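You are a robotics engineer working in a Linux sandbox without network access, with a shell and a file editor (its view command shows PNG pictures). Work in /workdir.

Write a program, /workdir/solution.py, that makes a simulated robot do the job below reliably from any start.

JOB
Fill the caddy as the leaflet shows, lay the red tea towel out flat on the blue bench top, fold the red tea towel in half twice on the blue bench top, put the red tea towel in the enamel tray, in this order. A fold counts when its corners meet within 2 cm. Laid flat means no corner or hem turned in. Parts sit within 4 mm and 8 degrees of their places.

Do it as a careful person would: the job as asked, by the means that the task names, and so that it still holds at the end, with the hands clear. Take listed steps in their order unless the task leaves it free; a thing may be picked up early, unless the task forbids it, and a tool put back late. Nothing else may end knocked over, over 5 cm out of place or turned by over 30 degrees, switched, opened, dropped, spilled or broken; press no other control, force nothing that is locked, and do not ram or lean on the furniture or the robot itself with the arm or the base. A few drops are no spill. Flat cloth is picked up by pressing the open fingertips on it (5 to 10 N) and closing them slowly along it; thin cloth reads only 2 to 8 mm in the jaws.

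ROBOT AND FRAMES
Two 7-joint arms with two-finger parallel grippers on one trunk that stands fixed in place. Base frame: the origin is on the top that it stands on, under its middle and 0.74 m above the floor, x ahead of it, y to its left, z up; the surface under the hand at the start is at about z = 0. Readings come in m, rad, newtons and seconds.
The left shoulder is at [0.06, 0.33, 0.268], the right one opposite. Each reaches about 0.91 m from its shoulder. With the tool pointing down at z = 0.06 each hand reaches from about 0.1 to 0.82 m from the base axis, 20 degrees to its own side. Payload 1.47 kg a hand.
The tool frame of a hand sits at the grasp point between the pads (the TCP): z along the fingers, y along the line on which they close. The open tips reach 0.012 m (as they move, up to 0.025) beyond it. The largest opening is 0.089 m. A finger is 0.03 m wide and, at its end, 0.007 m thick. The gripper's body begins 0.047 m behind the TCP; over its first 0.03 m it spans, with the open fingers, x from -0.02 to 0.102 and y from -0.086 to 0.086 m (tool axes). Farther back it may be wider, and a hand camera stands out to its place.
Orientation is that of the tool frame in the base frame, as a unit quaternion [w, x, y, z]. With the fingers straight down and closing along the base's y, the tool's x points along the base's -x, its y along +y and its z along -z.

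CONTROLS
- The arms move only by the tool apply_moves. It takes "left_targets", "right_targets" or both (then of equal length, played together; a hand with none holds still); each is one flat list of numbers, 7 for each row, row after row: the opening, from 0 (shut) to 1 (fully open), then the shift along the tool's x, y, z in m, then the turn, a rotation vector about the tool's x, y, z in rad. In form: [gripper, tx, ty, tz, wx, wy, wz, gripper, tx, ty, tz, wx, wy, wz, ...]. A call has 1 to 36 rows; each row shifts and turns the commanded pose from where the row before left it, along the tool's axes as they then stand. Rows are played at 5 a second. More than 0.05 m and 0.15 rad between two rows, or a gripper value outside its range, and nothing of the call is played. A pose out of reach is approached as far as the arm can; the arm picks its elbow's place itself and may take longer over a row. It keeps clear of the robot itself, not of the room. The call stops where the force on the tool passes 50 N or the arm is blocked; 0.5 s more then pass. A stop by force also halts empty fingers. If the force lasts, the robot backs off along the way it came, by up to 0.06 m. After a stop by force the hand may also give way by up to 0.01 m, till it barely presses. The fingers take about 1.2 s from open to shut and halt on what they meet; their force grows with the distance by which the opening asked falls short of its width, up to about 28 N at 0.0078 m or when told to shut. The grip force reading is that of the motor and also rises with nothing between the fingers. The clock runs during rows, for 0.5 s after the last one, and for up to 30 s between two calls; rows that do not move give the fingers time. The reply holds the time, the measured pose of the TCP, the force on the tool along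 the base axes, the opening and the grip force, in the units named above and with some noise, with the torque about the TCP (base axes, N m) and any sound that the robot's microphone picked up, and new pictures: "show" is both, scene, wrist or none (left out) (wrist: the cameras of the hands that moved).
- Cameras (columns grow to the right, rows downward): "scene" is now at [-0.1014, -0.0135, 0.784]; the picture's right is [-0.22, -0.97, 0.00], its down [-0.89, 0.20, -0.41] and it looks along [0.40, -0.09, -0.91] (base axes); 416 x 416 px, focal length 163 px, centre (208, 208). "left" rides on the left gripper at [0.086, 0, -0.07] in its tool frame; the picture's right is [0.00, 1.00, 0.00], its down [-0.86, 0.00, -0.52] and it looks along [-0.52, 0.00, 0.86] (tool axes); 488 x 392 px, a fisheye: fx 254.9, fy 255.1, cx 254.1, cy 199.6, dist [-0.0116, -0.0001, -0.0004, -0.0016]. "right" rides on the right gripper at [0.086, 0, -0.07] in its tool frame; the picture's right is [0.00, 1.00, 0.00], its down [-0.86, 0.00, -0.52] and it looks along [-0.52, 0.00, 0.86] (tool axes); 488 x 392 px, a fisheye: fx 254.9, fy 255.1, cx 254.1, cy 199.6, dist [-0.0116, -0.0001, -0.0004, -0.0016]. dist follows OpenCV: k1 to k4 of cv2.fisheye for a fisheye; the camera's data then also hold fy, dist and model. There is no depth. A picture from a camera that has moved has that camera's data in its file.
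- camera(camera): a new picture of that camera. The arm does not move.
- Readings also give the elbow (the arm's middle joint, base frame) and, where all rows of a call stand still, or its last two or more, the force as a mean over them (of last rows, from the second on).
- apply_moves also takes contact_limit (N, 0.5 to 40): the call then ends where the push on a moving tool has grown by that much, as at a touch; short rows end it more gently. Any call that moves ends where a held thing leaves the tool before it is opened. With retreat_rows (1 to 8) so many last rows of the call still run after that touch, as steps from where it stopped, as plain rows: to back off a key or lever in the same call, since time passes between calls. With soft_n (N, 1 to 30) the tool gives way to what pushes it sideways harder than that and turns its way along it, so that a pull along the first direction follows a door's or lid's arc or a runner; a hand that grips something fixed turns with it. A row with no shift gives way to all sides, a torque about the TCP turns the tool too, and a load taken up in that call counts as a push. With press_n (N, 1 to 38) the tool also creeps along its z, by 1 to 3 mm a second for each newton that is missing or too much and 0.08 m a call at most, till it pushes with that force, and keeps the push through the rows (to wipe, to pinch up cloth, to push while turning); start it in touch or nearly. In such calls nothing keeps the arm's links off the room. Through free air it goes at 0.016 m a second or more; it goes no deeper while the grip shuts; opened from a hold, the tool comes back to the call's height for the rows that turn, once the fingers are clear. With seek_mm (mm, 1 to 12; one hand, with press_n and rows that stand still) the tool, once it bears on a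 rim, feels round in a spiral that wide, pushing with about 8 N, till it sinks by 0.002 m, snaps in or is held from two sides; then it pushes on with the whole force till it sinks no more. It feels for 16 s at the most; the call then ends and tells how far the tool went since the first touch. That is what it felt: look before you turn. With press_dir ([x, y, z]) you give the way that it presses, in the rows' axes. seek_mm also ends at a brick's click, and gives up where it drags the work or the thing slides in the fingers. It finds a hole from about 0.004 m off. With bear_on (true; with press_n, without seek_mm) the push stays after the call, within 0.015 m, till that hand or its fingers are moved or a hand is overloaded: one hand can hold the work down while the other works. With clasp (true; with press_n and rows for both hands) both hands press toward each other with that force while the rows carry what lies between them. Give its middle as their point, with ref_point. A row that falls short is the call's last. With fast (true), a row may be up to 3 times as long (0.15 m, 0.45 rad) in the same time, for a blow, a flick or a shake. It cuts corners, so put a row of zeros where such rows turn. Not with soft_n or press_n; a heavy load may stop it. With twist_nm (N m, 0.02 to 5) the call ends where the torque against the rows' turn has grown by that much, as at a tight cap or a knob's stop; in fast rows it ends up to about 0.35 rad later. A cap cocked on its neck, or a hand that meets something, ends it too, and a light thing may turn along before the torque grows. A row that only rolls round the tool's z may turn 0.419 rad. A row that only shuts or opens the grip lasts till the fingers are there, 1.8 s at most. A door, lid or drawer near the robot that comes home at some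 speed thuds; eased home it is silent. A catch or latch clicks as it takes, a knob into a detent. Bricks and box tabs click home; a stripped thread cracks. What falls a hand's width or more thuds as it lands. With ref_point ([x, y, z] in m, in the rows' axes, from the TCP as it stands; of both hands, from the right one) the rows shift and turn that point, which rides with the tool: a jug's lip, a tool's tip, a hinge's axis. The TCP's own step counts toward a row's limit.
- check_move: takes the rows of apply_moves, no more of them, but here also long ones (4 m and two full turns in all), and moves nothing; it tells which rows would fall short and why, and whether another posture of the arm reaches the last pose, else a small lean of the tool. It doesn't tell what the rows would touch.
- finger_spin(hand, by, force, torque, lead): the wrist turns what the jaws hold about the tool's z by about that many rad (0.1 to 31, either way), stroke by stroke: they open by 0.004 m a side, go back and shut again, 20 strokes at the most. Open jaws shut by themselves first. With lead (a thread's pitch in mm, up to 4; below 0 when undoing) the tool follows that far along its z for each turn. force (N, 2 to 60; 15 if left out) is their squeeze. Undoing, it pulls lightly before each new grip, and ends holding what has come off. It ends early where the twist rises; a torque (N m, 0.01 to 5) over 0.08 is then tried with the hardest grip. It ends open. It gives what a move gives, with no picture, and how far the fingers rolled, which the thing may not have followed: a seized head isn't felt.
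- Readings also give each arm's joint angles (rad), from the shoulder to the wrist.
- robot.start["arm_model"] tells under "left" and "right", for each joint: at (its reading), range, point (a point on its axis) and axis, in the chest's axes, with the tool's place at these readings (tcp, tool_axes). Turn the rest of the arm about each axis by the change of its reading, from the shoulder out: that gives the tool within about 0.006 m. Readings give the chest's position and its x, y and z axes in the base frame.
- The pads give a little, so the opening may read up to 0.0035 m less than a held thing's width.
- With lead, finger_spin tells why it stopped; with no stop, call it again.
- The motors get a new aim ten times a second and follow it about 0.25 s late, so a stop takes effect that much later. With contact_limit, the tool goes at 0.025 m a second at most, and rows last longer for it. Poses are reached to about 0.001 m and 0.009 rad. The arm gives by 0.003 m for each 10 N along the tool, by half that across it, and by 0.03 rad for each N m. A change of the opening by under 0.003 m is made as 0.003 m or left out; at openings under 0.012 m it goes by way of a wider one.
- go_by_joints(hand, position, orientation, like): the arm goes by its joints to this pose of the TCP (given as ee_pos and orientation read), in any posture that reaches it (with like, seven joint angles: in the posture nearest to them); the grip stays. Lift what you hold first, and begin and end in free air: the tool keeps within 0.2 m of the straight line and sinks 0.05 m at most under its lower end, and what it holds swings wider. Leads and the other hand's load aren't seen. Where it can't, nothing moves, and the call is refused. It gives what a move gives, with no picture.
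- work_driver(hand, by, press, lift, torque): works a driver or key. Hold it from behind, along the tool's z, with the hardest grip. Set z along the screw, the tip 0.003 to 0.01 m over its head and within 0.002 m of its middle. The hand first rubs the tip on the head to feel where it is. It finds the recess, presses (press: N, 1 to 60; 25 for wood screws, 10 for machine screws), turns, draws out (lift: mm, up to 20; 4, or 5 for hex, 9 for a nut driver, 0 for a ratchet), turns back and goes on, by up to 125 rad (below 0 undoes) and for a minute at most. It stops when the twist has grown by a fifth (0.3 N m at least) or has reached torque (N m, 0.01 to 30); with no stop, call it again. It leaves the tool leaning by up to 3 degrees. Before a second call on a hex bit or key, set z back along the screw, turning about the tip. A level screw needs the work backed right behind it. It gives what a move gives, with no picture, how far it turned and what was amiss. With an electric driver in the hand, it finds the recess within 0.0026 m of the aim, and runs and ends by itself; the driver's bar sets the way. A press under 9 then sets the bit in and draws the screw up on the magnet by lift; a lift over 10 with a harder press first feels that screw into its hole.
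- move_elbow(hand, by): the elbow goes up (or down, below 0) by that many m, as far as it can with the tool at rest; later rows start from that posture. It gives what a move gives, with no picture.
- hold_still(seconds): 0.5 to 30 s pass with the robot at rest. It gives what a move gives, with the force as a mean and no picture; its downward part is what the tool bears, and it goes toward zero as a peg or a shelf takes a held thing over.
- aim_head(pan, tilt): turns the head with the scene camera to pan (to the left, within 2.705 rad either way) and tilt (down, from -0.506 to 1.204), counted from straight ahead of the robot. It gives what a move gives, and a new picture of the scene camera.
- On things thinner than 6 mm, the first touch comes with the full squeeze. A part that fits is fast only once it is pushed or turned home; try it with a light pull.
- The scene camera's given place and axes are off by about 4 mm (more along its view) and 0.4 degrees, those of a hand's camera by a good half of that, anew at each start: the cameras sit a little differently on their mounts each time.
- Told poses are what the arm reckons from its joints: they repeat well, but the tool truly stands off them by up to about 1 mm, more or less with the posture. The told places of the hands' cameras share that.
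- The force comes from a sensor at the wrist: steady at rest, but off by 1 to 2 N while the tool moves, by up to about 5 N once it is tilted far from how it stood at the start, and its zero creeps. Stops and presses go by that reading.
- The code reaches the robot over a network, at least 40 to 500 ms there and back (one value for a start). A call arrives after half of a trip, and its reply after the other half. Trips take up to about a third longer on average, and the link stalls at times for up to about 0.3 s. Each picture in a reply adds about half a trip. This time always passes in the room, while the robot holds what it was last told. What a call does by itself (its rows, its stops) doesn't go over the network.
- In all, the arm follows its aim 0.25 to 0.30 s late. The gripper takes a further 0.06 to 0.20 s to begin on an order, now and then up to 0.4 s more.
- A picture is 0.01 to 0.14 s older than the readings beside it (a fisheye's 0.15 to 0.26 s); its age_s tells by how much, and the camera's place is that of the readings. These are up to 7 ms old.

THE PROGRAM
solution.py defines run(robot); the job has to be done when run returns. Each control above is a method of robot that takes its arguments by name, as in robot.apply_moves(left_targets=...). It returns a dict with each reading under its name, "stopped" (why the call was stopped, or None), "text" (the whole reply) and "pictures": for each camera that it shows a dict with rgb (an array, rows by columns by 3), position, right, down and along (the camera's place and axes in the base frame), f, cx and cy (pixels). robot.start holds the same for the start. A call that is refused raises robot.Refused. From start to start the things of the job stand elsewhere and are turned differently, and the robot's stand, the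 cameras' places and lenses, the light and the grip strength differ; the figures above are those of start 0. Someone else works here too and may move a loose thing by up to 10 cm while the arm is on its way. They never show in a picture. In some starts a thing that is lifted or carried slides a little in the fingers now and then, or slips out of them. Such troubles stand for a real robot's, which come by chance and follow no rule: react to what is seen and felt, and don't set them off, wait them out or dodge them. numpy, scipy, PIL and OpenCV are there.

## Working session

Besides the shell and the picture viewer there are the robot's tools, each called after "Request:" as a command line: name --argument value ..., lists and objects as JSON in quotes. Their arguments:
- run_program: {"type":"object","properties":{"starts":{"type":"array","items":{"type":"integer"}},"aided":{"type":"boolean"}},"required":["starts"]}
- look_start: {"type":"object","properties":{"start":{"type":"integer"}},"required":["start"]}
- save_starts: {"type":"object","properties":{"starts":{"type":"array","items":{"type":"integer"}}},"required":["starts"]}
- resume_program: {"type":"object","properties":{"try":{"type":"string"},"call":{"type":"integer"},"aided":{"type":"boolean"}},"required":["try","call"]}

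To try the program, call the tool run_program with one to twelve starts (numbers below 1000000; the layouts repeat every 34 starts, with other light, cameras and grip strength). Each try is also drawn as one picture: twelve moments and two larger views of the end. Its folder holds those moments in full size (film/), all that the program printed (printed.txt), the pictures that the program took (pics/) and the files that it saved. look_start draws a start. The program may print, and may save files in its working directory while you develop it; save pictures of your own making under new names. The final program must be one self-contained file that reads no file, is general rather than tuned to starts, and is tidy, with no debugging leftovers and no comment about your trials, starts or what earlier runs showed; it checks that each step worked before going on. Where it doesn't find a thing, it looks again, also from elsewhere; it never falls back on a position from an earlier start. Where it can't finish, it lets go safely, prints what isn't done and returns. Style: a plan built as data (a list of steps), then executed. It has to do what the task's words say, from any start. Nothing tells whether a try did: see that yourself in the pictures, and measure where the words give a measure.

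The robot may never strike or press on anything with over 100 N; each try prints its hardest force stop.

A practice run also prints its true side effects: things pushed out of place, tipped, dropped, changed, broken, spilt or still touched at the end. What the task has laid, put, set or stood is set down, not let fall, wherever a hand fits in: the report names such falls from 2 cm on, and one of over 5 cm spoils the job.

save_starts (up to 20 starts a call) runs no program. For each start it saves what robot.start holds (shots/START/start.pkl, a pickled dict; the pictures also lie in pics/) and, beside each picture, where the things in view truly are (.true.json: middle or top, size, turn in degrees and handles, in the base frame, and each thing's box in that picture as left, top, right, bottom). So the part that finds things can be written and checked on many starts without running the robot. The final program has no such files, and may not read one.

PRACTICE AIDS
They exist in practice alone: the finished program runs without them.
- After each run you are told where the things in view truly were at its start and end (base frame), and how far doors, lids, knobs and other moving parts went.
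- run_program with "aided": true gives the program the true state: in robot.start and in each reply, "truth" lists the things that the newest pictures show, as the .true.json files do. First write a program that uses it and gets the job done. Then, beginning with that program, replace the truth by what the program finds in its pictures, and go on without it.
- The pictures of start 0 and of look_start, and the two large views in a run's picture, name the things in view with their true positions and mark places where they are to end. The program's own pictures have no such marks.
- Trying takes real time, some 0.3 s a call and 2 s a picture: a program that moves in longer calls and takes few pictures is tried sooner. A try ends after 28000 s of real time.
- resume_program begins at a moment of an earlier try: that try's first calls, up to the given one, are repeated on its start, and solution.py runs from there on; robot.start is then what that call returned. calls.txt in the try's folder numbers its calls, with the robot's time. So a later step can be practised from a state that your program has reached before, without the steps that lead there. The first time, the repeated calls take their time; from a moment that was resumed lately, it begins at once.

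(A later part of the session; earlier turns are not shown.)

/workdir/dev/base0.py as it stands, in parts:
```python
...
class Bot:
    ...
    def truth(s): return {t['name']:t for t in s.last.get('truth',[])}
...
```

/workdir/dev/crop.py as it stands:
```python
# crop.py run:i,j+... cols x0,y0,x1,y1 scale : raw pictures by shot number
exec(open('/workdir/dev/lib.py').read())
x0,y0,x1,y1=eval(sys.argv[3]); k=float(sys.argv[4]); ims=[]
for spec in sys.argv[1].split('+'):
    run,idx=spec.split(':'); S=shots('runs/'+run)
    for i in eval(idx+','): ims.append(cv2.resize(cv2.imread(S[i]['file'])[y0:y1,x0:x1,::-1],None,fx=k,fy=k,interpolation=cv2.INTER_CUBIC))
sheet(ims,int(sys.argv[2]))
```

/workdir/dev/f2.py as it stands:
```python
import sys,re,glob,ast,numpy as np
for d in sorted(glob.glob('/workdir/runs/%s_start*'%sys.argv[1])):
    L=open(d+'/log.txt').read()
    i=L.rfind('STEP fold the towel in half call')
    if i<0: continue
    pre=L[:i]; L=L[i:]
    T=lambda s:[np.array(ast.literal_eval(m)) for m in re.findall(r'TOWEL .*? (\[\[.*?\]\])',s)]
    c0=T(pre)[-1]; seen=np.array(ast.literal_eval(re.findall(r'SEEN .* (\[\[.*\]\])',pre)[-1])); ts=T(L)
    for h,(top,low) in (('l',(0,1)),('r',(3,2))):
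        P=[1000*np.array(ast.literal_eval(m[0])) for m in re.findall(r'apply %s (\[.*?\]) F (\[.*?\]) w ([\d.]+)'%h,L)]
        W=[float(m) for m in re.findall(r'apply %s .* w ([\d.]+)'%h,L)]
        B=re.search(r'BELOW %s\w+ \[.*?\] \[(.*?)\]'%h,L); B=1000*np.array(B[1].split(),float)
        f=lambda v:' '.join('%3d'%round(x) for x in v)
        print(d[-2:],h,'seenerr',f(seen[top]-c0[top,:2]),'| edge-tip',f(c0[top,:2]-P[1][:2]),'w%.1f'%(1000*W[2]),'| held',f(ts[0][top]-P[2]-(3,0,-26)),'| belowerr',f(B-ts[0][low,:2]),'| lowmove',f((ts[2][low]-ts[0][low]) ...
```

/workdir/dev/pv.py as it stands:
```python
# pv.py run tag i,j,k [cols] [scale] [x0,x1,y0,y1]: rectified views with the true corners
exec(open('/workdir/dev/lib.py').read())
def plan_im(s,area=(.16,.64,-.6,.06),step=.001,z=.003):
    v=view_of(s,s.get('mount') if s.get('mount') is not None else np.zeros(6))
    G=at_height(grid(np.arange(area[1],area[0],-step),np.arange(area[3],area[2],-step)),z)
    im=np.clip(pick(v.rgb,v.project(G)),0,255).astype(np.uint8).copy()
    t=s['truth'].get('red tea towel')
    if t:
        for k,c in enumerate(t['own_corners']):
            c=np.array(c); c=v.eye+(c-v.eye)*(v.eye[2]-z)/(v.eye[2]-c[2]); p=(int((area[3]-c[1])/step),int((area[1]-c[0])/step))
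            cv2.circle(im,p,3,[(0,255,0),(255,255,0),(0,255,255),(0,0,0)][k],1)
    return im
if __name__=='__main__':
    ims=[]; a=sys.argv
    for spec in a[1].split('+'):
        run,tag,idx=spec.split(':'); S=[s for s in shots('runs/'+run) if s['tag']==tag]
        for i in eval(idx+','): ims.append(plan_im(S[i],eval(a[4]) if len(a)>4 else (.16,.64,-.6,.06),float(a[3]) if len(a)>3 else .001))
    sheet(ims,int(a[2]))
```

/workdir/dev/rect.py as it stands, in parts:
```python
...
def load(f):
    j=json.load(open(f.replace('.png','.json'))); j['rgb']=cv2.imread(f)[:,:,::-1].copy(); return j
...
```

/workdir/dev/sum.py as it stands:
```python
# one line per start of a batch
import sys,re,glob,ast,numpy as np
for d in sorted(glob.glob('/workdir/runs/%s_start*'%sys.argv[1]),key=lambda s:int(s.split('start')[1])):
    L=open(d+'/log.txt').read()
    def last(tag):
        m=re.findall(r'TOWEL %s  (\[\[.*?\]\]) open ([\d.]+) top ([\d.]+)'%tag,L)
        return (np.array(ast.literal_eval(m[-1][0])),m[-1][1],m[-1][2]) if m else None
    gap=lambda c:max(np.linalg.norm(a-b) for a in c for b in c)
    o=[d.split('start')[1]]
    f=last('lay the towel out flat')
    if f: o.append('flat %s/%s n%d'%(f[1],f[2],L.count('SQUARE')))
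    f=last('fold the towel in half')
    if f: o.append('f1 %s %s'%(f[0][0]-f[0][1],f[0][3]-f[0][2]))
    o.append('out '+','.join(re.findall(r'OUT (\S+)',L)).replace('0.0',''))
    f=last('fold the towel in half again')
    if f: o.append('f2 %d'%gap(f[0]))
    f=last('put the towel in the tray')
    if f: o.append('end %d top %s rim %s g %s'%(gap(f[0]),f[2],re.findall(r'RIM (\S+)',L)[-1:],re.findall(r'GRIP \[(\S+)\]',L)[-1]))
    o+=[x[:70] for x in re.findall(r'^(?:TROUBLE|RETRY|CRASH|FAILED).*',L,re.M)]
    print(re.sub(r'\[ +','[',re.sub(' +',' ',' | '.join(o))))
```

Request:
run_program --starts '[2,6,7,30,4,16,12,27,24,26,28,31]' --aided true

```text
start 2: the program ran to its end; ended at 467 s after 232 calls; force stops 0; side effects: none; picture: runs/074_start2/film.png
truly, at the start (base frame, m): sauce caddy middle [0.481, -0.634, 0.017], turned 99.0 degrees; tomato sauce bottle middle [0.223, -0.537, 0.065], turned 164.0 degrees; mustard bottle middle [0.32, -0.835, 0.065], turned 127.0 degrees; relish bottle middle [0.25, -0.711, 0.065], turned 68.0 degrees; salt pot middle [0.521, -0.788, 0.035], turned -81.0 degrees; pepper pot middle [0.414, -0.846, 0.035], turned 29.0 degrees; herb pot middle [0.307, -0.634, 0.035], turned -90.0 degrees; red tea towel middle [0.318, -0.291, 0.003], its own corners [[0.39, -0.25, 0.002], [0.133, -0.088, 0.004], [0.307, -0.316, 0.002], [0.498, -0.494, 0.004]], 72% lying open; blue bench top top [0.24, -0.3, 0.0], turned 90.0 degrees; towel tray top [0.395, 0.045, 0.004], turned 90.0 degrees; leaflet middle [0.069, -0.622, 0.133], turned 87.0 degrees; enamel tray middle [0.395, 0.045, 0.015], turned 90.0 degrees
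truly, at the end (base frame, m): sauce caddy middle [0.48, -0.634, 0.017], turned 99.0 degrees; mustard bottle middle [0.449, -0.638, 0.073], turned 121.0 degrees; relish bottle middle [0.439, -0.577, 0.073], turned 62.0 degrees; pepper pot middle [0.512, -0.629, 0.043], turned 23.0 degrees; herb pot middle [0.503, -0.567, 0.043], turned -95.0 degrees; red tea towel middle [0.4, 0.048, 0.009], its own corners [[0.516, 0.117, 0.01], [0.516, 0.09, 0.005], [0.503, 0.119, 0.011], [0.515, 0.126, 0.01]], 27% lying open; blue bench top top [0.24, -0.3, 0.0], turned 90.0 degrees; towel tray top [0.395, 0.045, 0.004], turned 90.0 degrees; enamel tray middle [0.395, 0.045, 0.015], turned 90.0 degrees
The caddy is filled, and the towel lies folded in the tray.

start 6: the program ran to its end; ended at 523 s after 292 calls; force stops 0; side effects: none; picture: runs/074_start6/film.png
truly, at the start (base frame, m): sauce caddy middle [0.489, -0.563, 0.017], turned 93.0 degrees; tomato sauce bottle middle [0.322, -0.533, 0.065], turned 14.0 degrees; mustard bottle middle [0.385, -0.569, 0.065], turned 88.0 degrees; relish bottle middle [0.344, -0.417, 0.065], turned -19.0 degrees; salt pot middle [0.267, -0.712, 0.035], turned -92.0 degrees; pepper pot middle [0.355, -0.724, 0.035], turned 61.0 degrees; herb pot middle [0.385, -0.648, 0.035], turned 36.0 degrees; red tea towel middle [0.398, -0.201, 0.003], its own corners [[0.471, -0.161, 0.002], [0.216, 0.004, 0.004], [0.387, -0.227, 0.002], [0.575, -0.407, 0.003]], 72% lying open; blue bench top top [0.24, -0.2, 0.0], turned 90.0 degrees; towel tray top [0.395, 0.145, 0.004], turned 90.0 degrees; leaflet middle [0.113, -0.644, 0.133], turned 85.0 degrees; enamel tray middle [0.395, 0.145, 0.015], turned 90.0 degrees
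truly, at the end (base frame, m): sauce caddy middle [0.488, -0.563, 0.017], turned 93.0 degrees; red tea towel middle [0.402, 0.15, 0.008], its own corners [[0.511, 0.223, 0.005], [0.505, 0.225, 0.005], [0.515, 0.223, 0.01], [0.515, 0.223, 0.008]], 27% lying open; blue bench top top [0.24, -0.2, 0.0], turned 90.0 degrees; towel tray top [0.395, 0.145, 0.004], turned 90.0 degrees; enamel tray middle [0.395, 0.145, 0.015], turned 90.0 degrees
The caddy is filled, and the towel lies folded in the tray.

start 7: the program ran to its end; ended at 472 s after 247 calls; force stops 0; side effects: none; picture: runs/074_start7/film.png
truly, at the start (base frame, m): sauce caddy middle [0.444, -0.643, 0.017], turned 94.0 degrees; tomato sauce bottle middle [0.12, -0.469, 0.065], turned 68.0 degrees; mustard bottle middle [0.255, -0.62, 0.065], turned 156.0 degrees; relish bottle middle [0.319, -0.547, 0.065], turned -94.0 degrees; salt pot middle [0.245, -0.727, 0.035], turned -84.0 degrees; pepper pot middle [0.351, -0.806, 0.035], turned -82.0 degrees; herb pot middle [0.281, -0.791, 0.035], turned -73.0 degrees; red tea towel middle [0.333, -0.303, 0.003], its own corners [[0.404, -0.261, 0.002], [0.143, -0.106, 0.004], [0.321, -0.329, 0.002], [0.518, -0.502, 0.004]], 72% lying open; blue bench top top [0.19, -0.3, 0.0], turned 90.0 degrees; towel tray top [0.345, 0.045, 0.004], turned 90.0 degrees; leaflet middle [0.001, -0.74, 0.133], turned 83.0 degrees; enamel tray middle [0.345, 0.045, 0.015], turned 90.0 degrees
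truly, at the end (base frame, m): sauce caddy middle [0.444, -0.643, 0.017], turned 94.0 degrees; tomato sauce bottle middle [0.417, -0.709, 0.073], turned 11.0 degrees; mustard bottle middle [0.413, -0.646, 0.073], turned 159.0 degrees; relish bottle middle [0.409, -0.583, 0.073], turned -91.0 degrees; salt pot middle [0.48, -0.703, 0.043], turned -79.0 degrees; pepper pot middle [0.474, -0.639, 0.043], turned -78.0 degrees; herb pot middle [0.473, -0.577, 0.043], turned -59.0 degrees; red tea towel middle [0.346, 0.044, 0.009], its own corners [[0.451, 0.123, 0.005], [0.45, 0.109, 0.005], [0.457, 0.12, 0.011], [0.459, 0.124, 0.006]], 27% lying open; blue bench top top [0.19, -0.3, 0.0], turned 90.0 degrees; towel tray top [0.345, 0.045, 0.004], turned 90.0 degrees; enamel tray middle [0.345, 0.045, 0.015], turned 90.0 degrees
The caddy is filled, and the towel lies folded in the tray.

start 30: the program ran to its end; ended at 493 s after 219 calls; force stops 0; side effects: none; picture: runs/074_start30/film.png
truly, at the start (base frame, m): sauce caddy middle [0.513, -0.635, 0.017], turned 94.0 degrees; tomato sauce bottle middle [0.349, -0.544, 0.065], turned -131.0 degrees; mustard bottle middle [0.248, -0.613, 0.065], turned 166.0 degrees; relish bottle middle [0.283, -0.691, 0.065], turned -81.0 degrees; salt pot middle [0.432, -0.825, 0.035], turned 125.0 degrees; pepper pot middle [0.366, -0.624, 0.035], turned -82.0 degrees; herb pot middle [0.382, -0.702, 0.035], turned 155.0 degrees; red tea towel middle [0.377, -0.287, 0.003], its own corners [[0.45, -0.245, 0.002], [0.192, -0.085, 0.004], [0.365, -0.313, 0.002], [0.557, -0.491, 0.004]], 72% lying open; blue bench top top [0.24, -0.3, 0.0], turned 90.0 degrees; towel tray top [0.395, 0.045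, 0.004], turned 90.0 degrees; leaflet middle [0.087, -0.652, 0.133], turned 91.0 degrees; enamel tray middle [0.395, 0.045, 0.015], turned 90.0 degrees
truly, at the end (base frame, m): sauce caddy middle [0.513, -0.635, 0.017], turned 94.0 degrees; mustard bottle middle [0.484, -0.637, 0.073], turned 170.0 degrees; relish bottle middle [0.479, -0.574, 0.073], turned -77.0 degrees; herb pot middle [0.542, -0.571, 0.043], turned -156.0 degrees; red tea towel middle [0.405, 0.051, 0.009], its own corners [[0.517, 0.128, 0.009], [0.516, 0.117, 0.005], [0.515, 0.119, 0.014], [0.517, 0.118, 0.008]], 26% lying open; blue bench top top [0.24, -0.3, 0.0], turned 90.0 degrees; towel tray top [0.395, 0.045, 0.004], turned 90.0 degrees; enamel tray middle [0.395, 0.045, 0.015], turned 90.0 degrees
The caddy is filled, and the towel lies folded in the tray.

start 4: the program ran to its end; ended at 486 s after 257 calls; force stops 5, the hardest at 66 N; side effects: none; picture: runs/074_start4/film.png
truly, at the start (base frame, m): sauce caddy middle [0.49, -0.675, 0.017], turned 83.0 degrees; tomato sauce bottle middle [0.267, -0.471, 0.065], turned -164.0 degrees; mustard bottle middle [0.291, -0.551, 0.065], turned 171.0 degrees; relish bottle middle [0.268, -0.711, 0.065], turned 119.0 degrees; salt pot middle [0.263, -0.634, 0.035], turned 145.0 degrees; pepper pot middle [0.365, -0.527, 0.035], turned -10.0 degrees; herb pot middle [0.315, -0.822, 0.035], turned -14.0 degrees; red tea towel middle [0.401, -0.303, 0.003], its own corners [[0.476, -0.266, 0.002], [0.228, -0.09, 0.004], [0.388, -0.327, 0.002], [0.569, -0.516, 0.004]], 72% lying open; blue bench top top [0.24, -0.3, 0.0], turned 90.0 degrees; towel tray top [0.395, 0.045, 0.004], turned 90.0 degrees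; leaflet middle [0.038, -0.659, 0.133], turned 95.0 degrees; enamel tray middle [0.395, 0.045, 0.015], turned 90.0 degrees
truly, at the end (base frame, m): sauce caddy middle [0.49, -0.675, 0.017], turned 83.0 degrees; mustard bottle middle [0.459, -0.671, 0.073], turned 165.0 degrees; relish bottle middle [0.466, -0.609, 0.073], turned 113.0 degrees; pepper pot middle [0.522, -0.679, 0.043], turned -17.0 degrees; herb pot middle [0.529, -0.617, 0.043], turned -20.0 degrees; red tea towel middle [0.499, -0.239, 0.004], its own corners [[0.606, -0.166, 0.001], [0.607, -0.176, 0.001], [0.606, -0.158, 0.003], [0.619, -0.162, -0.002]], 28% lying open; blue bench top top [0.24, -0.3, 0.0], turned 90.0 degrees; towel tray top [0.395, 0.045, 0.004], turned 90.0 degrees; enamel tray middle [0.395, 0.045, 0.015], turned 90.0 degrees
Trying again to fold the towel in half again: stopped in row 12 (right hand): the force on the tool passed its limit at 50 N (the readings are from after the stop); the commanded pose is now the measured one.
Trying again to fold the towel in half again: stopped in row 12 (right hand): the force on the tool passed its limit at 52 N (the readings are from after the stop); the commanded pose is now the measured one.
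Trying again to put the towel in the tray: stopped in row 13 (right hand): the force on the tool passed its limit at 66 N (the readings are from after the stop); the commanded pose is now the measured one.
Trying again to put the towel in the tray: stopped in row 13 (right hand): the force on the tool passed its limit at 64 N (the readings are from after the stop); the commanded pose is now the measured one.
Stopped: stopped in row 12 (right hand): the force on the tool passed its limit at 65 N (the readings are from after the stop); the commanded pose is now the measured one. Not done: put the towel in the tray.

start 16: the program ran to its end; ended at 503 s after 265 calls; force stops 0; side effects: none; picture: runs/074_start16/film.png
truly, at the start (base frame, m): sauce caddy middle [0.514, -0.582, 0.017], turned 88.0 degrees; tomato sauce bottle middle [0.371, -0.592, 0.065], turned -136.0 degrees; mustard bottle middle [0.226, -0.561, 0.065], turned 146.0 degrees; relish bottle middle [0.236, -0.711, 0.065], turned -11.0 degrees; salt pot middle [0.29, -0.388, 0.035], turned -108.0 degrees; pepper pot middle [0.366, -0.426, 0.035], turned 4.0 degrees; herb pot middle [0.31, -0.456, 0.035], turned -61.0 degrees; red tea towel middle [0.394, -0.225, 0.003], its own corners [[0.463, -0.18, 0.002], [0.196, -0.036, 0.004], [0.383, -0.251, 0.002], [0.587, -0.416, 0.004]], 72% lying open; blue bench top top [0.24, -0.2, 0.0], turned 90.0 degrees; towel tray top [0.395, 0.145, 0.004], turned 90.0 degrees; leaflet middle [0.066, -0.636, 0.133], turned 93.0 degrees; enamel tray middle [0.395, 0.145, 0.015], turned 90.0 degrees
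truly, at the end (base frame, m): sauce caddy middle [0.514, -0.582, 0.017], turned 88.0 degrees; relish bottle middle [0.486, -0.517, 0.073], turned -57.0 degrees; herb pot middle [0.55, -0.52, 0.043], turned -79.0 degrees; red tea towel middle [0.406, 0.15, 0.009], its own corners [[0.52, 0.237, 0.007], [0.521, 0.22, 0.005], [0.508, 0.217, 0.014], [0.515, 0.219, 0.008]], 27% lying open; blue bench top top [0.24, -0.2, 0.0], turned 90.0 degrees; towel tray top [0.395, 0.145, 0.004], turned 90.0 degrees; enamel tray middle [0.395, 0.145, 0.015], turned 90.0 degrees
The caddy is filled, and the towel lies folded in the tray.

start 12: the program ran to its end; ended at 489 s after 230 calls; force stops 0; side effects: none; picture: runs/074_start12/film.png
truly, at the start (base frame, m): sauce caddy middle [0.519, -0.647, 0.017], turned 87.0 degrees; tomato sauce bottle middle [0.222, -0.618, 0.065], turned 99.0 degrees; mustard bottle middle [0.367, -0.752, 0.065], turned 22.0 degrees; relish bottle middle [0.258, -0.791, 0.065], turned 118.0 degrees; salt pot middle [0.331, -0.544, 0.035], turned 139.0 degrees; pepper pot middle [0.412, -0.554, 0.035], turned 8.0 degrees; herb pot middle [0.295, -0.723, 0.035], turned -114.0 degrees; red tea towel middle [0.403, -0.297, 0.003], its own corners [[0.478, -0.261, 0.002], [0.232, -0.082, 0.004], [0.39, -0.321, 0.002], [0.569, -0.511, 0.004]], 72% lying open; blue bench top top [0.24, -0.3, 0.0], turned 90.0 degrees; towel tray top [0.395, 0.045, 0.004], turned 90.0 degrees; leaflet middle [0.066, -0.662, 0.133], turned 94.0 degrees; enamel tray middle [0.395, 0.045, 0.015], turned 90.0 degrees
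truly, at the end (base frame, m): sauce caddy middle [0.519, -0.647, 0.017], turned 87.0 degrees; relish bottle middle [0.491, -0.585, 0.073], turned 115.0 degrees; herb pot middle [0.554, -0.585, 0.043], turned -117.0 degrees; red tea towel middle [0.399, 0.048, 0.008], its own corners [[0.511, 0.118, 0.009], [0.512, 0.099, 0.005], [0.494, 0.136, 0.005], [0.509, 0.129, 0.014]], 28% lying open; blue bench top top [0.24, -0.3, 0.0], turned 90.0 degrees; towel tray top [0.395, 0.045, 0.004], turned 90.0 degrees; enamel tray middle [0.395, 0.045, 0.015], turned 90.0 degrees
The caddy is filled, and the towel lies folded in the tray.

start 27: the program ran to its end; ended at 576 s after 274 calls; force stops 5, the hardest at 58 N; side effects: none; picture: runs/074_start27/film.png
truly, at the start (base frame, m): sauce caddy middle [0.499, -0.637, 0.017], turned 89.0 degrees; tomato sauce bottle middle [0.315, -0.773, 0.065], turned -156.0 degrees; mustard bottle middle [0.371, -0.523, 0.065], turned -89.0 degrees; relish bottle middle [0.264, -0.573, 0.065], turned 73.0 degrees; salt pot middle [0.392, -0.683, 0.035], turned -166.0 degrees; pepper pot middle [0.356, -0.585, 0.035], turned 9.0 degrees; herb pot middle [0.247, -0.7, 0.035], turned 15.0 degrees; red tea towel middle [0.315, -0.289, 0.003], its own corners [[0.385, -0.246, 0.002], [0.124, -0.092, 0.004], [0.304, -0.314, 0.002], [0.5, -0.487, 0.004]], 72% lying open; blue bench top top [0.24, -0.3, 0.0], turned 90.0 degrees; towel tray top [0.395, 0.045, 0.004], turned 90.0 degrees; leaflet middle [0.069, -0.643, 0.133], turned 102.0 degrees; enamel tray middle [0.395, 0.045, 0.015], turned 90.0 degrees
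truly, at the end (base frame, m): sauce caddy middle [0.499, -0.637, 0.017], turned 89.0 degrees; tomato sauce bottle middle [0.467, -0.699, 0.073], turned -156.0 degrees; mustard bottle middle [0.467, -0.636, 0.073], turned -90.0 degrees; relish bottle middle [0.469, -0.574, 0.073], turned 72.0 degrees; salt pot middle [0.529, -0.699, 0.043], turned -17.0 degrees; pepper pot middle [0.53, -0.638, 0.043], turned -36.0 degrees; herb pot middle [0.531, -0.575, 0.043], turned 15.0 degrees; red tea towel middle [0.502, -0.237, 0.004], its own corners [[0.608, -0.165, 0.002], [0.606, -0.169, 0.001], [0.617, -0.161, 0.005], [0.618, -0.16, 0.003]], 28% lying open; blue bench top top [0.24, -0.3, 0.0], turned 90.0 degrees; towel tray top [0.395, 0.045, 0.004], turned 90.0 degrees; enamel tray middle [0.395, 0.045, 0.015], turned 90.0 degrees
Trying again to fold the towel in half again: stopped in row 12 (right hand): the force on the tool passed its limit at 54 N (the readings are from after the stop); the commanded pose is now the measured one.
Trying again to fold the towel in half again: stopped in row 6 (right hand): the force on the tool passed its limit at 50 N (the readings are from after the stop); the commanded pose is now the measured one.
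Trying again to put the towel in the tray: stopped in row 11 (right hand): the force on the tool passed its limit at 58 N (the readings are from after the stop); the commanded pose is now the measured one.
Trying again to put the towel in the tray: stopped in row 12 (right hand): the force on the tool passed its limit at 58 N (the readings are from after the stop); the commanded pose is now the measured one.
Stopped: stopped in row 11 (right hand): the force on the tool passed its limit at 58 N (the readings are from after the stop); the commanded pose is now the measured one. Not done: put the towel in the tray.

start 24: the program ran to its end; ended at 497 s after 246 calls; force stops 0; side effects: none; picture: runs/074_start24/film.png
truly, at the start (base frame, m): sauce caddy middle [0.506, -0.699, 0.017], turned 100.0 degrees; tomato sauce bottle middle [0.302, -0.566, 0.065], turned 69.0 degrees; mustard bottle middle [0.324, -0.674, 0.065], turned -17.0 degrees; relish bottle middle [0.23, -0.699, 0.065], turned -88.0 degrees; salt pot middle [0.335, -0.824, 0.035], turned 26.0 degrees; pepper pot middle [0.38, -0.532, 0.035], turned 92.0 degrees; herb pot middle [0.385, -0.7, 0.035], turned 99.0 degrees; red tea towel middle [0.417, -0.307, 0.003], its own corners [[0.49, -0.268, 0.002], [0.238, -0.099, 0.004], [0.405, -0.332, 0.002], [0.591, -0.515, 0.004]], 72% lying open; blue bench top top [0.24, -0.3, 0.0], turned 90.0 degrees; towel tray top [0.395, 0.045, 0.004], turned 90.0 degrees; leaflet middle [0.077, -0.672, 0.133], turned 93.0 degrees; enamel tray middle [0.395, 0.045, 0.015], turned 90.0 degrees
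truly, at the end (base frame, m): sauce caddy middle [0.504, -0.699, 0.017], turned 99.0 degrees; relish bottle middle [0.465, -0.643, 0.073], turned -92.0 degrees; herb pot middle [0.526, -0.631, 0.043], turned -117.0 degrees; red tea towel middle [0.396, 0.047, 0.008], its own corners [[0.504, 0.127, 0.007], [0.501, 0.124, 0.005], [0.502, 0.121, 0.011], [0.507, 0.123, 0.007]], 26% lying open; blue bench top top [0.24, -0.3, 0.0], turned 90.0 degrees; towel tray top [0.395, 0.045, 0.004], turned 90.0 degrees; enamel tray middle [0.395, 0.045, 0.015], turned 90.0 degrees
The caddy is filled, and the towel lies folded in the tray.

start 26: the program ran to its end; ended at 494 s after 259 calls; force stops 0; side effects: none; picture: runs/074_start26/film.png
truly, at the start (base frame, m): sauce caddy middle [0.511, -0.732, 0.017], turned 105.0 degrees; tomato sauce bottle middle [0.26, -0.848, 0.065], turned 163.0 degrees; mustard bottle middle [0.287, -0.609, 0.065], turned -92.0 degrees; relish bottle middle [0.287, -0.698, 0.065], turned -125.0 degrees; salt pot middle [0.285, -0.788, 0.035], turned -90.0 degrees; pepper pot middle [0.359, -0.525, 0.035], turned -151.0 degrees; herb pot middle [0.218, -0.783, 0.035], turned 45.0 degrees; red tea towel middle [0.389, -0.293, 0.003], its own corners [[0.459, -0.25, 0.002], [0.196, -0.099, 0.004], [0.379, -0.319, 0.002], [0.577, -0.49, 0.003]], 72% lying open; blue bench top top [0.24, -0.3, 0.0], turned 90.0 degrees; towel tray top [0.395, 0.045, 0.004], turned 90.0 degrees; enamel tray middle [0.395, 0.045, 0.015], turned 90.0 degrees; leaflet middle [0.039, -0.713, 0.133], turned 80.0 degrees
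truly, at the end (base frame, m): sauce caddy middle [0.511, -0.732, 0.017], turned 105.0 degrees; red tea towel middle [0.402, 0.047, 0.008], its own corners [[0.518, 0.125, 0.013], [0.519, 0.104, 0.005], [0.503, 0.119, 0.012], [0.511, 0.12, 0.011]], 27% lying open; blue bench top top [0.24, -0.3, 0.0], turned 90.0 degrees; towel tray top [0.395, 0.045, 0.004], turned 90.0 degrees; enamel tray middle [0.395, 0.045, 0.015], turned 90.0 degrees
The caddy is filled, and the towel lies folded in the tray.

start 28: the program ran to its end; ended at 450 s after 219 calls; force stops 0; side effects: none; picture: runs/074_start28/film.png
truly, at the start (base frame, m): sauce caddy middle [0.49, -0.638, 0.017], turned 95.0 degrees; tomato sauce bottle middle [0.285, -0.61, 0.065], turned -142.0 degrees; mustard bottle middle [0.362, -0.716, 0.065], turned -14.0 degrees; relish bottle middle [0.286, -0.695, 0.065], turned -72.0 degrees; salt pot middle [0.402, -0.806, 0.035], turned 136.0 degrees; pepper pot middle [0.305, -0.512, 0.035], turned -87.0 degrees; herb pot middle [0.373, -0.585, 0.035], turned -122.0 degrees; red tea towel middle [0.373, -0.308, 0.003], its own corners [[0.445, -0.269, 0.002], [0.19, -0.105, 0.004], [0.361, -0.333, 0.002], [0.551, -0.513, 0.004]], 72% lying open; blue bench top top [0.24, -0.3, 0.0], turned 90.0 degrees; towel tray top [0.395, 0.045, 0.004], turned 90.0 degrees; enamel tray middle [0.395, 0.045, 0.015], turned 90.0 degrees; leaflet middle [0.072, -0.689, 0.133], turned 81.0 degrees
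truly, at the end (base frame, m): sauce caddy middle [0.492, -0.637, 0.017], turned 94.0 degrees; mustard bottle middle [0.463, -0.64, 0.073], turned -10.0 degrees; relish bottle middle [0.458, -0.577, 0.073], turned -97.0 degrees; herb pot middle [0.518, -0.573, 0.043], turned 33.0 degrees; red tea towel middle [0.407, 0.049, 0.009], its own corners [[0.52, 0.117, 0.005], [0.519, 0.109, 0.005], [0.517, 0.125, 0.007], [0.519, 0.122, 0.005]], 27% lying open; blue bench top top [0.24, -0.3, 0.0], turned 90.0 degrees; towel tray top [0.395, 0.045, 0.004], turned 90.0 degrees; enamel tray middle [0.395, 0.045, 0.015], turned 90.0 degrees
The caddy is filled, and the towel lies folded in the tray.

start 31: the program ran to its end; ended at 414 s after 223 calls; force stops 0; side effects: none; picture: runs/074_start31/film.png
truly, at the start (base frame, m): sauce caddy middle [0.505, -0.561, 0.017], turned -89.0 degrees; tomato sauce bottle middle [0.211, -0.416, 0.065], turned 37.0 degrees; mustard bottle middle [0.316, -0.62, 0.065], turned 16.0 degrees; relish bottle middle [0.288, -0.76, 0.065], turned -115.0 degrees; salt pot middle [0.207, -0.592, 0.035], turned -42.0 degrees; pepper pot middle [0.348, -0.471, 0.035], turned -27.0 degrees; herb pot middle [0.432, -0.73, 0.035], turned 42.0 degrees; red tea towel middle [0.393, -0.234, 0.003], its own corners [[0.461, -0.189, 0.002], [0.194, -0.046, 0.004], [0.382, -0.26, 0.002], [0.587, -0.424, 0.004]], 72% lying open; blue bench top top [0.24, -0.2, 0.0], turned 90.0 degrees; towel tray top [0.395, 0.145, 0.004], turned 90.0 degrees; leaflet middle [0.04, -0.653, 0.133], turned 99.0 degrees; enamel tray middle [0.395, 0.145, 0.015], turned 90.0 degrees
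truly, at the end (base frame, m): sauce caddy middle [0.505, -0.561, 0.017], turned -89.0 degrees; red tea towel middle [0.411, 0.148, 0.01], its own corners [[0.518, 0.221, 0.007], [0.517, 0.216, 0.005], [0.52, 0.226, 0.01], [0.524, 0.221, 0.008]], 26% lying open; blue bench top top [0.24, -0.2, 0.0], turned 90.0 degrees; towel tray top [0.395, 0.145, 0.004], turned 90.0 degrees; enamel tray middle [0.395, 0.145, 0.015], turned 90.0 degrees
The caddy is filled, and the towel lies folded in the tray.
```

```bash
cd /workdir; python3 dev/sum.py 074
```

```text
2 | flat 1.0/0.007 n2 | f1 [-24 -5 8] [-1 2 1] | out -04,02 | f2 34 | end 36 top 0.035 rim ['-0.0192'] g 0.0048
4 | flat 1.0/0.004 n1 | f1 [-1 -1 16] [7 -6 14] | out -02,-03,-03,-02,-02,-03 | f2 19 | end 18 top 0.021 rim [] g 0.0027 | RETRY stopped in row 12 (right hand): the force on the tool passed its | RETRY stopped in row 12 (right hand): the force on the tool passed its | RETRY stopped in row 13 (right hand): the force on the tool passed its | RETRY stopped in row 13 (right hand): the force on the tool passed its | FAILED Traceback (most recent call last):
6 | flat 1.0/0.004 n2 | f1 [1 3 2] [-2 5 7] | out 04,05 | f2 13 | end 11 top 0.034 rim ['-0.0147'] g 0.0039 | TROUBLE stopped in row 5 (right hand): the held thing left the tool; t | TROUBLE the salt pot is not where it was
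7 | flat 0.99/0.005 n2 | f1 [-6 2 14] [-2 -3 14] | out 02,01 | f2 18 | end 17 top 0.041 rim ['-0.0184'] g 0.0052 | TROUBLE stopped in row 6 (right hand): the held thing left the tool; t
12 | flat 1.0/0.017 n2 | f1 [-11 -6 14] [5 -5 1] | out -01,-01 | f2 36 | end 41 top 0.024 rim ['-0.0170'] g 0.004
16 | flat 1.0/0.014 n1 | f1 [-10 2 4] [-2 1 13] | out 03,-02 | f2 21 | end 24 top 0.031 rim ['-0.0130'] g 0.0041 | TROUBLE stopped in row 6 (right hand): the held thing left the tool; t
24 | flat 1.0/0.011 n4 | f1 [0 1 10] [-1 -2 13] | out 02,-03 | f2 7 | end 7 top 0.025 rim ['-0.0241'] g 0.004
26 | flat 0.99/0.005 n2 | f1 [-20 -5 9] [-5 -1 4] | out -02,-00 | f2 22 | end 23 top 0.029 rim ['-0.0207'] g 0.0038 | TROUBLE stopped in row 8 (right hand): the held thing left the tool; t
27 | flat 1.0/0.008 n3 | f1 [-1 2 10] [-3 1 4] | out 03,02,03,-01,-01,-01 | f2 15 | end 15 top 0.026 rim [] g 0.0024 | RETRY stopped in row 12 (right hand): the force on the tool passed its | RETRY stopped in row 6 (right hand): the force on the tool passed its | RETRY stopped in row 11 (right hand): the force on the tool passed its | RETRY stopped in row 12 (right hand): the force on the tool passed its | FAILED Traceback (most recent call last):
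28 | flat 1.0/0.004 n1 | f1 [-8 0 7] [5 1 13] | out 04,04 | f2 14 | end 16 top 0.036 rim ['-0.0097'] g 0.004
30 | flat 1.0/0.024 n1 | f1 [-1 3 9] [1 3 9] | out 04,03 | f2 13 | end 11 top 0.029 rim ['-0.0198'] g 0.0041
31 | flat 1.0/0.011 n1 | f1 [-2 2 9] [4 1 12] | out -00,-05 | f2 12 | end 11 top 0.036 rim ['-0.0084'] g 0.006
```

```bash
cd /workdir && grep -H "^EDGE" runs/07[014]_*/log.txt | sed 's/runs.//; s/.log.txt:EDGE//' | awk '{printf "%s %s; ", $1,$2}'; echo; sed -n '/^STEP fold the towel in half again/,/^RETRY/p' runs/074_start4/log.txt | head -8 | cut -c1-170;  sed -n '/^STEP put the towel/,/^RETRY/p' runs/074_start4/log.txt | head -13 | tail -6 | cut -c1-170; sed -i 's/ts\[3\]\[top\]/ts[3][top]/' dev/f2.py; python3 dev/f2.py 074 | sort -k2,2 -s; python3 -c "
import pickle;T=pickle.load(open('dev/truth.pkl','rb'));print(T[4]['blue bench top'])"
```

```text
070_start11 0.5990; 070_start11 0.5990; 070_start2 0.5990; 070_start2 0.5990; 070_start2 0.5980; 070_start23 0.5510; 070_start23 0.5510; 070_start30 0.5990; 070_start33 0.5500; 070_start4 0.5970; 070_start4 0.5980; 070_start6 0.5970; 070_start6 0.5980; 070_start6 0.5980; 070_start7 0.5490; 070_start7 0.5500; 071_start11 0.5990; 071_start12 0.5970; 071_start16 0.6000; 071_start19 0.6000; 071_start2 0.5990; 071_start20 0.6000; 071_start23 0.5500; 071_start27 0.5970; 071_start30 0.5990; 071_start4 0.5970; 071_start7 0.5490; 074_start12 0.5980; 074_start16 0.5990; 074_start2 0.5990; 074_start24 0.5970; 074_start26 0.5990; 074_start27 0.5970; 074_start28 0.6010; 074_start30 0.5990; 074_start31 0.6000; 074_start4 0.5970; 074_start6 0.5990; 074_start7 0.5490; 
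STEP fold the towel in half again call 181
  #182 go_by r [0.6108, -0.2013, 0.1501] F [-0.2, 0.7, 0.1] w 0.0842 0.1 t 339.5 elb [ 0.22 -0.29  0.52]
  #183 apply r [0.5754, -0.2009, 0.0011] F [0.0, 0.1, -0.7] w 0.0842 0.1 t 342.4 elb [ 0.33 -0.28  0.38]
  >> stopped in row 12 (right hand): the force on the tool passed its limit at 50 N (the readings are from after the stop); the commanded pose is now the measured one
  #184 apply r [0.5693, -0.2023, 0.0336] F [3.7, 0.0, -1.2] w 0.0866 2.5 t 345.8 elb [ 0.32 -0.29  0.42]
RETRY stopped in row 12 (right hand): the force on the tool passed its limit at 50 N (the readings are from after the stop); the commanded pose is now the measured one
STEP fold the towel in half again call 190
  #191 go_by r [0.6098, -0.2013, 0.1495] F [-0.5, 0.2, -0.7] w 0.0889 0.1 t 355.3 elb [ 0.22 -0.29  0.52]
TRAY (array([-3., -1.]), np.float64(1.0))
  #225 go_by r [0.6161, -0.227, 0.1503] F [0.1, 0.4, -0.5] w 0.0842 0.1 t 430.2 elb [ 0.22 -0.3   0.52]
  #226 apply r [0.5758, -0.2263, 0.0008] F [0.0, 0.1, -0.5] w 0.0842 0.0 t 433.1 elb [ 0.33 -0.29  0.39]
  >> stopped in row 13 (right hand): the force on the tool passed its limit at 66 N (the readings are from after the stop); the commanded pose is now the measured one
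  #227 apply r [0.5693, -0.2283, 0.0304] F [4.9, -0.1, -3.9] w 0.0862 3.5 t 436.7 elb [ 0.32 -0.29  0.42]
RETRY stopped in row 13 (right hand): the force on the tool passed its limit at 66 N (the readings are from after the stop); the commanded pose is now the measured one
12 l seenerr  -6   0 | edge-tip  37  15 w3.2 | held   1   9   4 | belowerr   3  -2 | lowmove   0  -2 | unhand -47   9  15 | pat -47   9  15
16 l seenerr   0   1 | edge-tip  30  16 w2.4 | held  -1  11  15 | belowerr   4  -2 | lowmove   0  -2 | unhand -42  16   8 | pat -48  16   5
t2 l seenerr  -3  -3 | edge-tip  34  21 w2.8 | held   0  13   1 | belowerr  -2  -2 | lowmove   1  -3 | unhand -47  11  16 | pat -54   9   9
24 l seenerr  -4  -3 | edge-tip  35  19 w2.9 | held   0  16   3 | belowerr   4  -1 | lowmove   4  -3 | unhand -28  15  16 | pat -34  15  11
26 l seenerr  -2  -5 | edge-tip  32  22 w2.4 | held   1  15   0 | belowerr  -1  -2 | lowmove  -2  -2 | unhand -51  11  11 | pat -55  11  10
27 l seenerr  -5  -5 | edge-tip  34  20 w2.4 | held   0  17   4 | belowerr  -3  -1 | lowmove   0  -2 | unhand -27  17  16 | pat -32  17  11
28 l seenerr   0  -6 | edge-tip  30  21 w7.3 | held   3  17  15 | belowerr   0  -5 | lowmove   3  -2 | unhand -36  20  12 | pat -39  18   8
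30 l seenerr  -3  -3 | edge-tip  33  20 w2.4 | held   1  16   1 | belowerr   4  -8 | lowmove   2  -5 | unhand -33  20  18 | pat -36  22  10
31 l seenerr  -1  -6 | edge-tip  32  23 w2.4 | held   0  19   2 | belowerr   1  -3 | lowmove   1   0 | unhand -27  20  16 | pat -35  20  10
t4 l seenerr  -5  -4 | edge-tip  34  18 w2.7 | held   0  16   4 | belowerr   4  -4 | lowmove   1  -5 | unhand -37  14  17 | pat -37  14  17
t6 l seenerr  -1  -6 | edge-tip  31  23 w10.3 | held   2  12  25 | belowerr  -2  -2 | lowmove  -1  -1 | unhand -30  20   3 | pat -30  20   3
t7 l seenerr  -1  -4 | edge-tip  32  21 w2.4 | held   1  22   5 | belowerr   1  -2 | lowmove   0  -4 | unhand -40  16  15 | pat -41  16  15
12 r seenerr  -6   6 | edge-tip  35 -21 w2.9 | held  -1  -3  19 | belowerr  -6  -6 | lowmove  -6  -2 | unhand -29 -11  10 | pat -32 -16   4
16 r seenerr  -3   4 | edge-tip  32 -19 w2.4 | held   0 -15   2 | belowerr   2   3 | lowmove   1   1 | unhand -32 -15  18 | pat -40 -15  14
t2 r seenerr  -5   1 | edge-tip  35 -17 w2.0 | held  -4  -6  29 | belowerr   1   2 | lowmove  -3   0 | unhand -38 -14   3 | pat -39 -14   2
24 r seenerr  -5   5 | edge-tip  34 -19 w2.9 | held   0 -18   3 | belowerr  -4  -3 | lowmove  -6  -4 | unhand -30 -18  18 | pat -37 -18  14
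26 r seenerr  -6   2 | edge-tip  36 -18 w3.5 | held   2 -11   1 | belowerr   1  -1 | lowmove   1   0 | unhand -34 -13  15 | pat -40 -14   5
27 r seenerr  -5   3 | edge-tip  34 -18 w2.9 | held   0 -12   6 | belowerr   0   1 | lowmove  -2  -1 | unhand -33 -15  13 | pat -39 -16   5
28 r seenerr  -4   3 | edge-tip  34 -18 w3.3 | held   0 -16   1 | belowerr   2   2 | lowmove  -3  -1 | unhand -26 -18  19 | pat -34 -18  14
30 r seenerr  -4   3 | edge-tip  34 -18 w2.7 | held   0  -2   8 | belowerr  -7 -11 | lowmove -10  -5 | unhand -26   2  18 | pat -39  -5  12
31 r seenerr  -7   1 | edge-tip  37 -15 w2.4 | held  -1 -14   1 | belowerr   1   0 | lowmove   0   0 | unhand -25 -14  18 | pat -33 -15  13
t4 r seenerr  -2   6 | edge-tip  31 -22 w2.7 | held   0 -20   1 | belowerr   0  -2 | lowmove  -3  -2 | unhand -23 -19  19 | pat -32 -19  15
t6 r seenerr  -6   0 | edge-tip  36 -16 w3.2 | held  12  -4  -2 | belowerr  -1   4 | lowmove  -3   0 | unhand -34 -12  20 | pat -41 -14   8
t7 r seenerr  -4   5 | edge-tip  34 -20 w2.4 | held   0 -18   2 | belowerr  -2  -1 | lowmove  -1  -2 | unhand -30 -18  20 | pat -39 -18  15
{'name': 'blue bench top', 'top': [0.24, -0.3, 0.0], 'size': [1.38, 0.7], 'yaw': 90.0}
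```

```bash
cd /workdir && a=""; for s in 2 26 12 24 27 31; do i=$(grep -B1 "^BELOW left" runs/074_start$s/log.txt | grep -o "pic [0-9]*" | head -1 | cut -d' ' -f2); a="$a+074_start$s:$i"; done; python3 dev/crop.py ${a:1} 3 60,20,440,290 1.3
```

```text
(no output)
```

View /tmp/o.png

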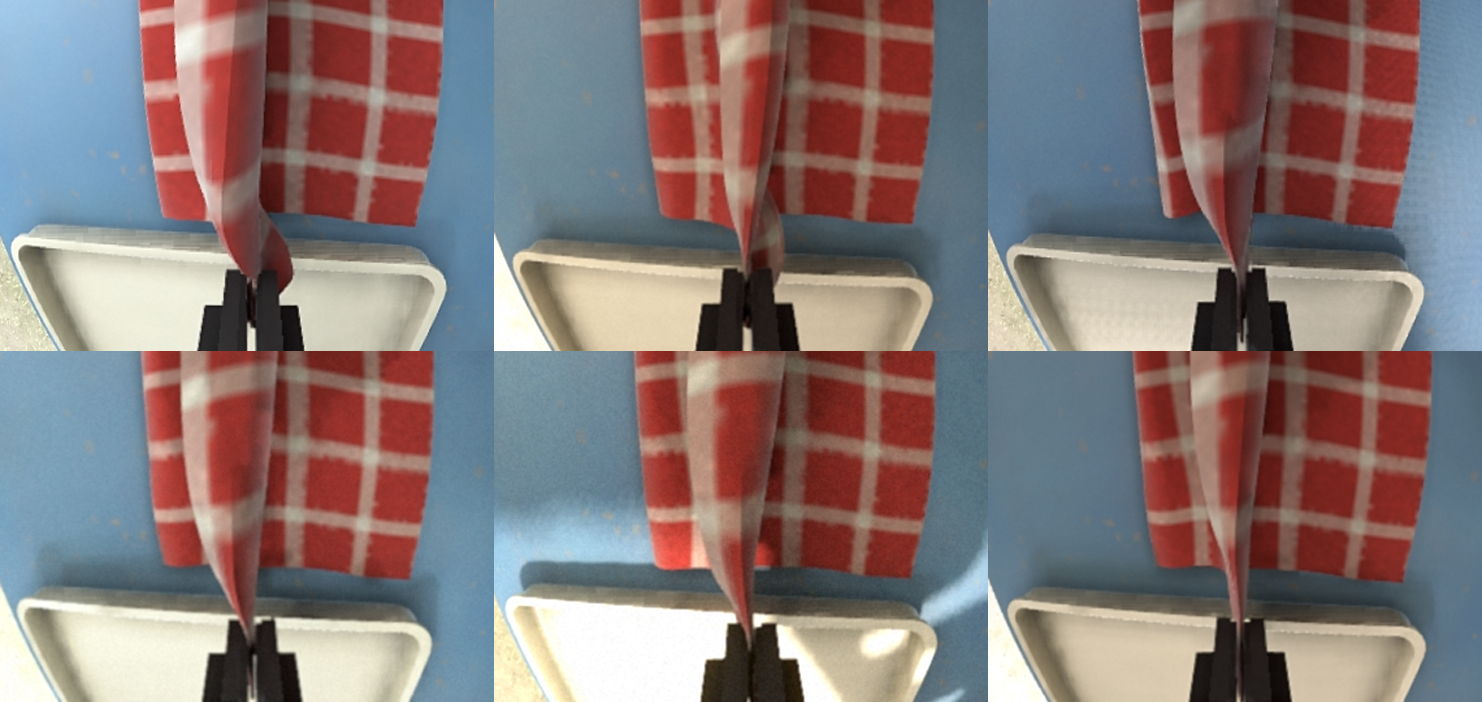

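```bash
cd /workdir && a=""; for s in 2 26 12 24 27 31; do a="$a+074_start$s:lay the towel out flat:-1"; done; python3 dev/pv.py "${a:1}" 6 0.0006 "(.42,.6,-.19,-.04)"; for s in 2 26 12 16 7 24 27 31 30; do echo -n "$s "; sed -n '/^STEP fold the towel in half call/,$p' runs/074_start$s/log.txt | grep "apply l" | head -2 | cut -c15-90 | tr '\n' ' '; echo; done
```

```text
2  [0.5559, -0.0887, 0.034] F [0.3, -0.1, -0.2] w 0.0464 0.0 t 305.9 elb [0.26  [0.5362, -0.0908, 0.0268] F [1.0, -0.2, 7.9] w 0.0028 27.9 t 310.4 elb [0.2 
26  [0.5587, -0.1028, 0.0338] F [0.4, -0.1, 0.0] w 0.0465 0.0 t 341.2 elb [0.26  [0.5396, -0.1032, 0.0262] F [2.1, -0.8, 6.8] w 0.0056 5.1 t 345.1 elb [0.25 
12  [0.5551, -0.0928, 0.0351] F [-0.1, -0.1, 0.2] w 0.0472 0.2 t 321.6 elb [0.2  [0.5353, -0.0932, 0.0261] F [1.8, 0.3, 7.4] w 0.0049 7.0 t 325.7 elb [0.25  
16  [0.5623, 0.0033, 0.0338] F [-0.4, 0.2, 0.1] w 0.0464 0.0 t 357.9 elb [0.25   [0.5435, 0.0022, 0.0262] F [1.1, -0.2, 6.4] w 0.0041 3.0 t 361.7 elb [0.24  
7  [0.508, -0.0983, 0.0331] F [0.0, 0.2, 0.1] w 0.0464 0.0 t 314.4 elb [0.24 0  [0.4891, -0.0988, 0.026] F [1.9, -0.1, 7.1] w 0.0052 6.3 t 318.3 elb [0.23  
24  [0.5549, -0.0984, 0.034] F [0.3, 0.2, 0.0] w 0.0467 0.1 t 346.1 elb [0.26 0  [0.536, -0.0988, 0.0262] F [2.0, 0.1, 7.2] w 0.0029 7.7 t 349.9 elb [0.25 0 
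27  [0.5568, -0.0929, 0.0347] F [-0.5, 0.7, 0.3] w 0.0473 0.1 t 346.6 elb [0.26  [0.5375, -0.0939, 0.0263] F [0.7, 0.3, 7.4] w 0.0024 22.6 t 350.8 elb [0.25 
31  [0.5604, -0.0006, 0.0337] F [0.6, 0.2, 0.3] w 0.0465 0.1 t 267.9 elb [0.25   [0.5412, -0.0016, 0.0259] F [2.0, -0.1, 6.7] w 0.0024 28.4 t 271.8 elb [0.2 
30  [0.5604, -0.094, 0.0343] F [-0.1, 0.0, -0.6] w 0.0467 0.0 t 315.9 elb [0.26  [0.5409, -0.0946, 0.0264] F [1.6, 0.0, 7.0] w 0.0024 27.6 t 320.1 elb [0.25 
```

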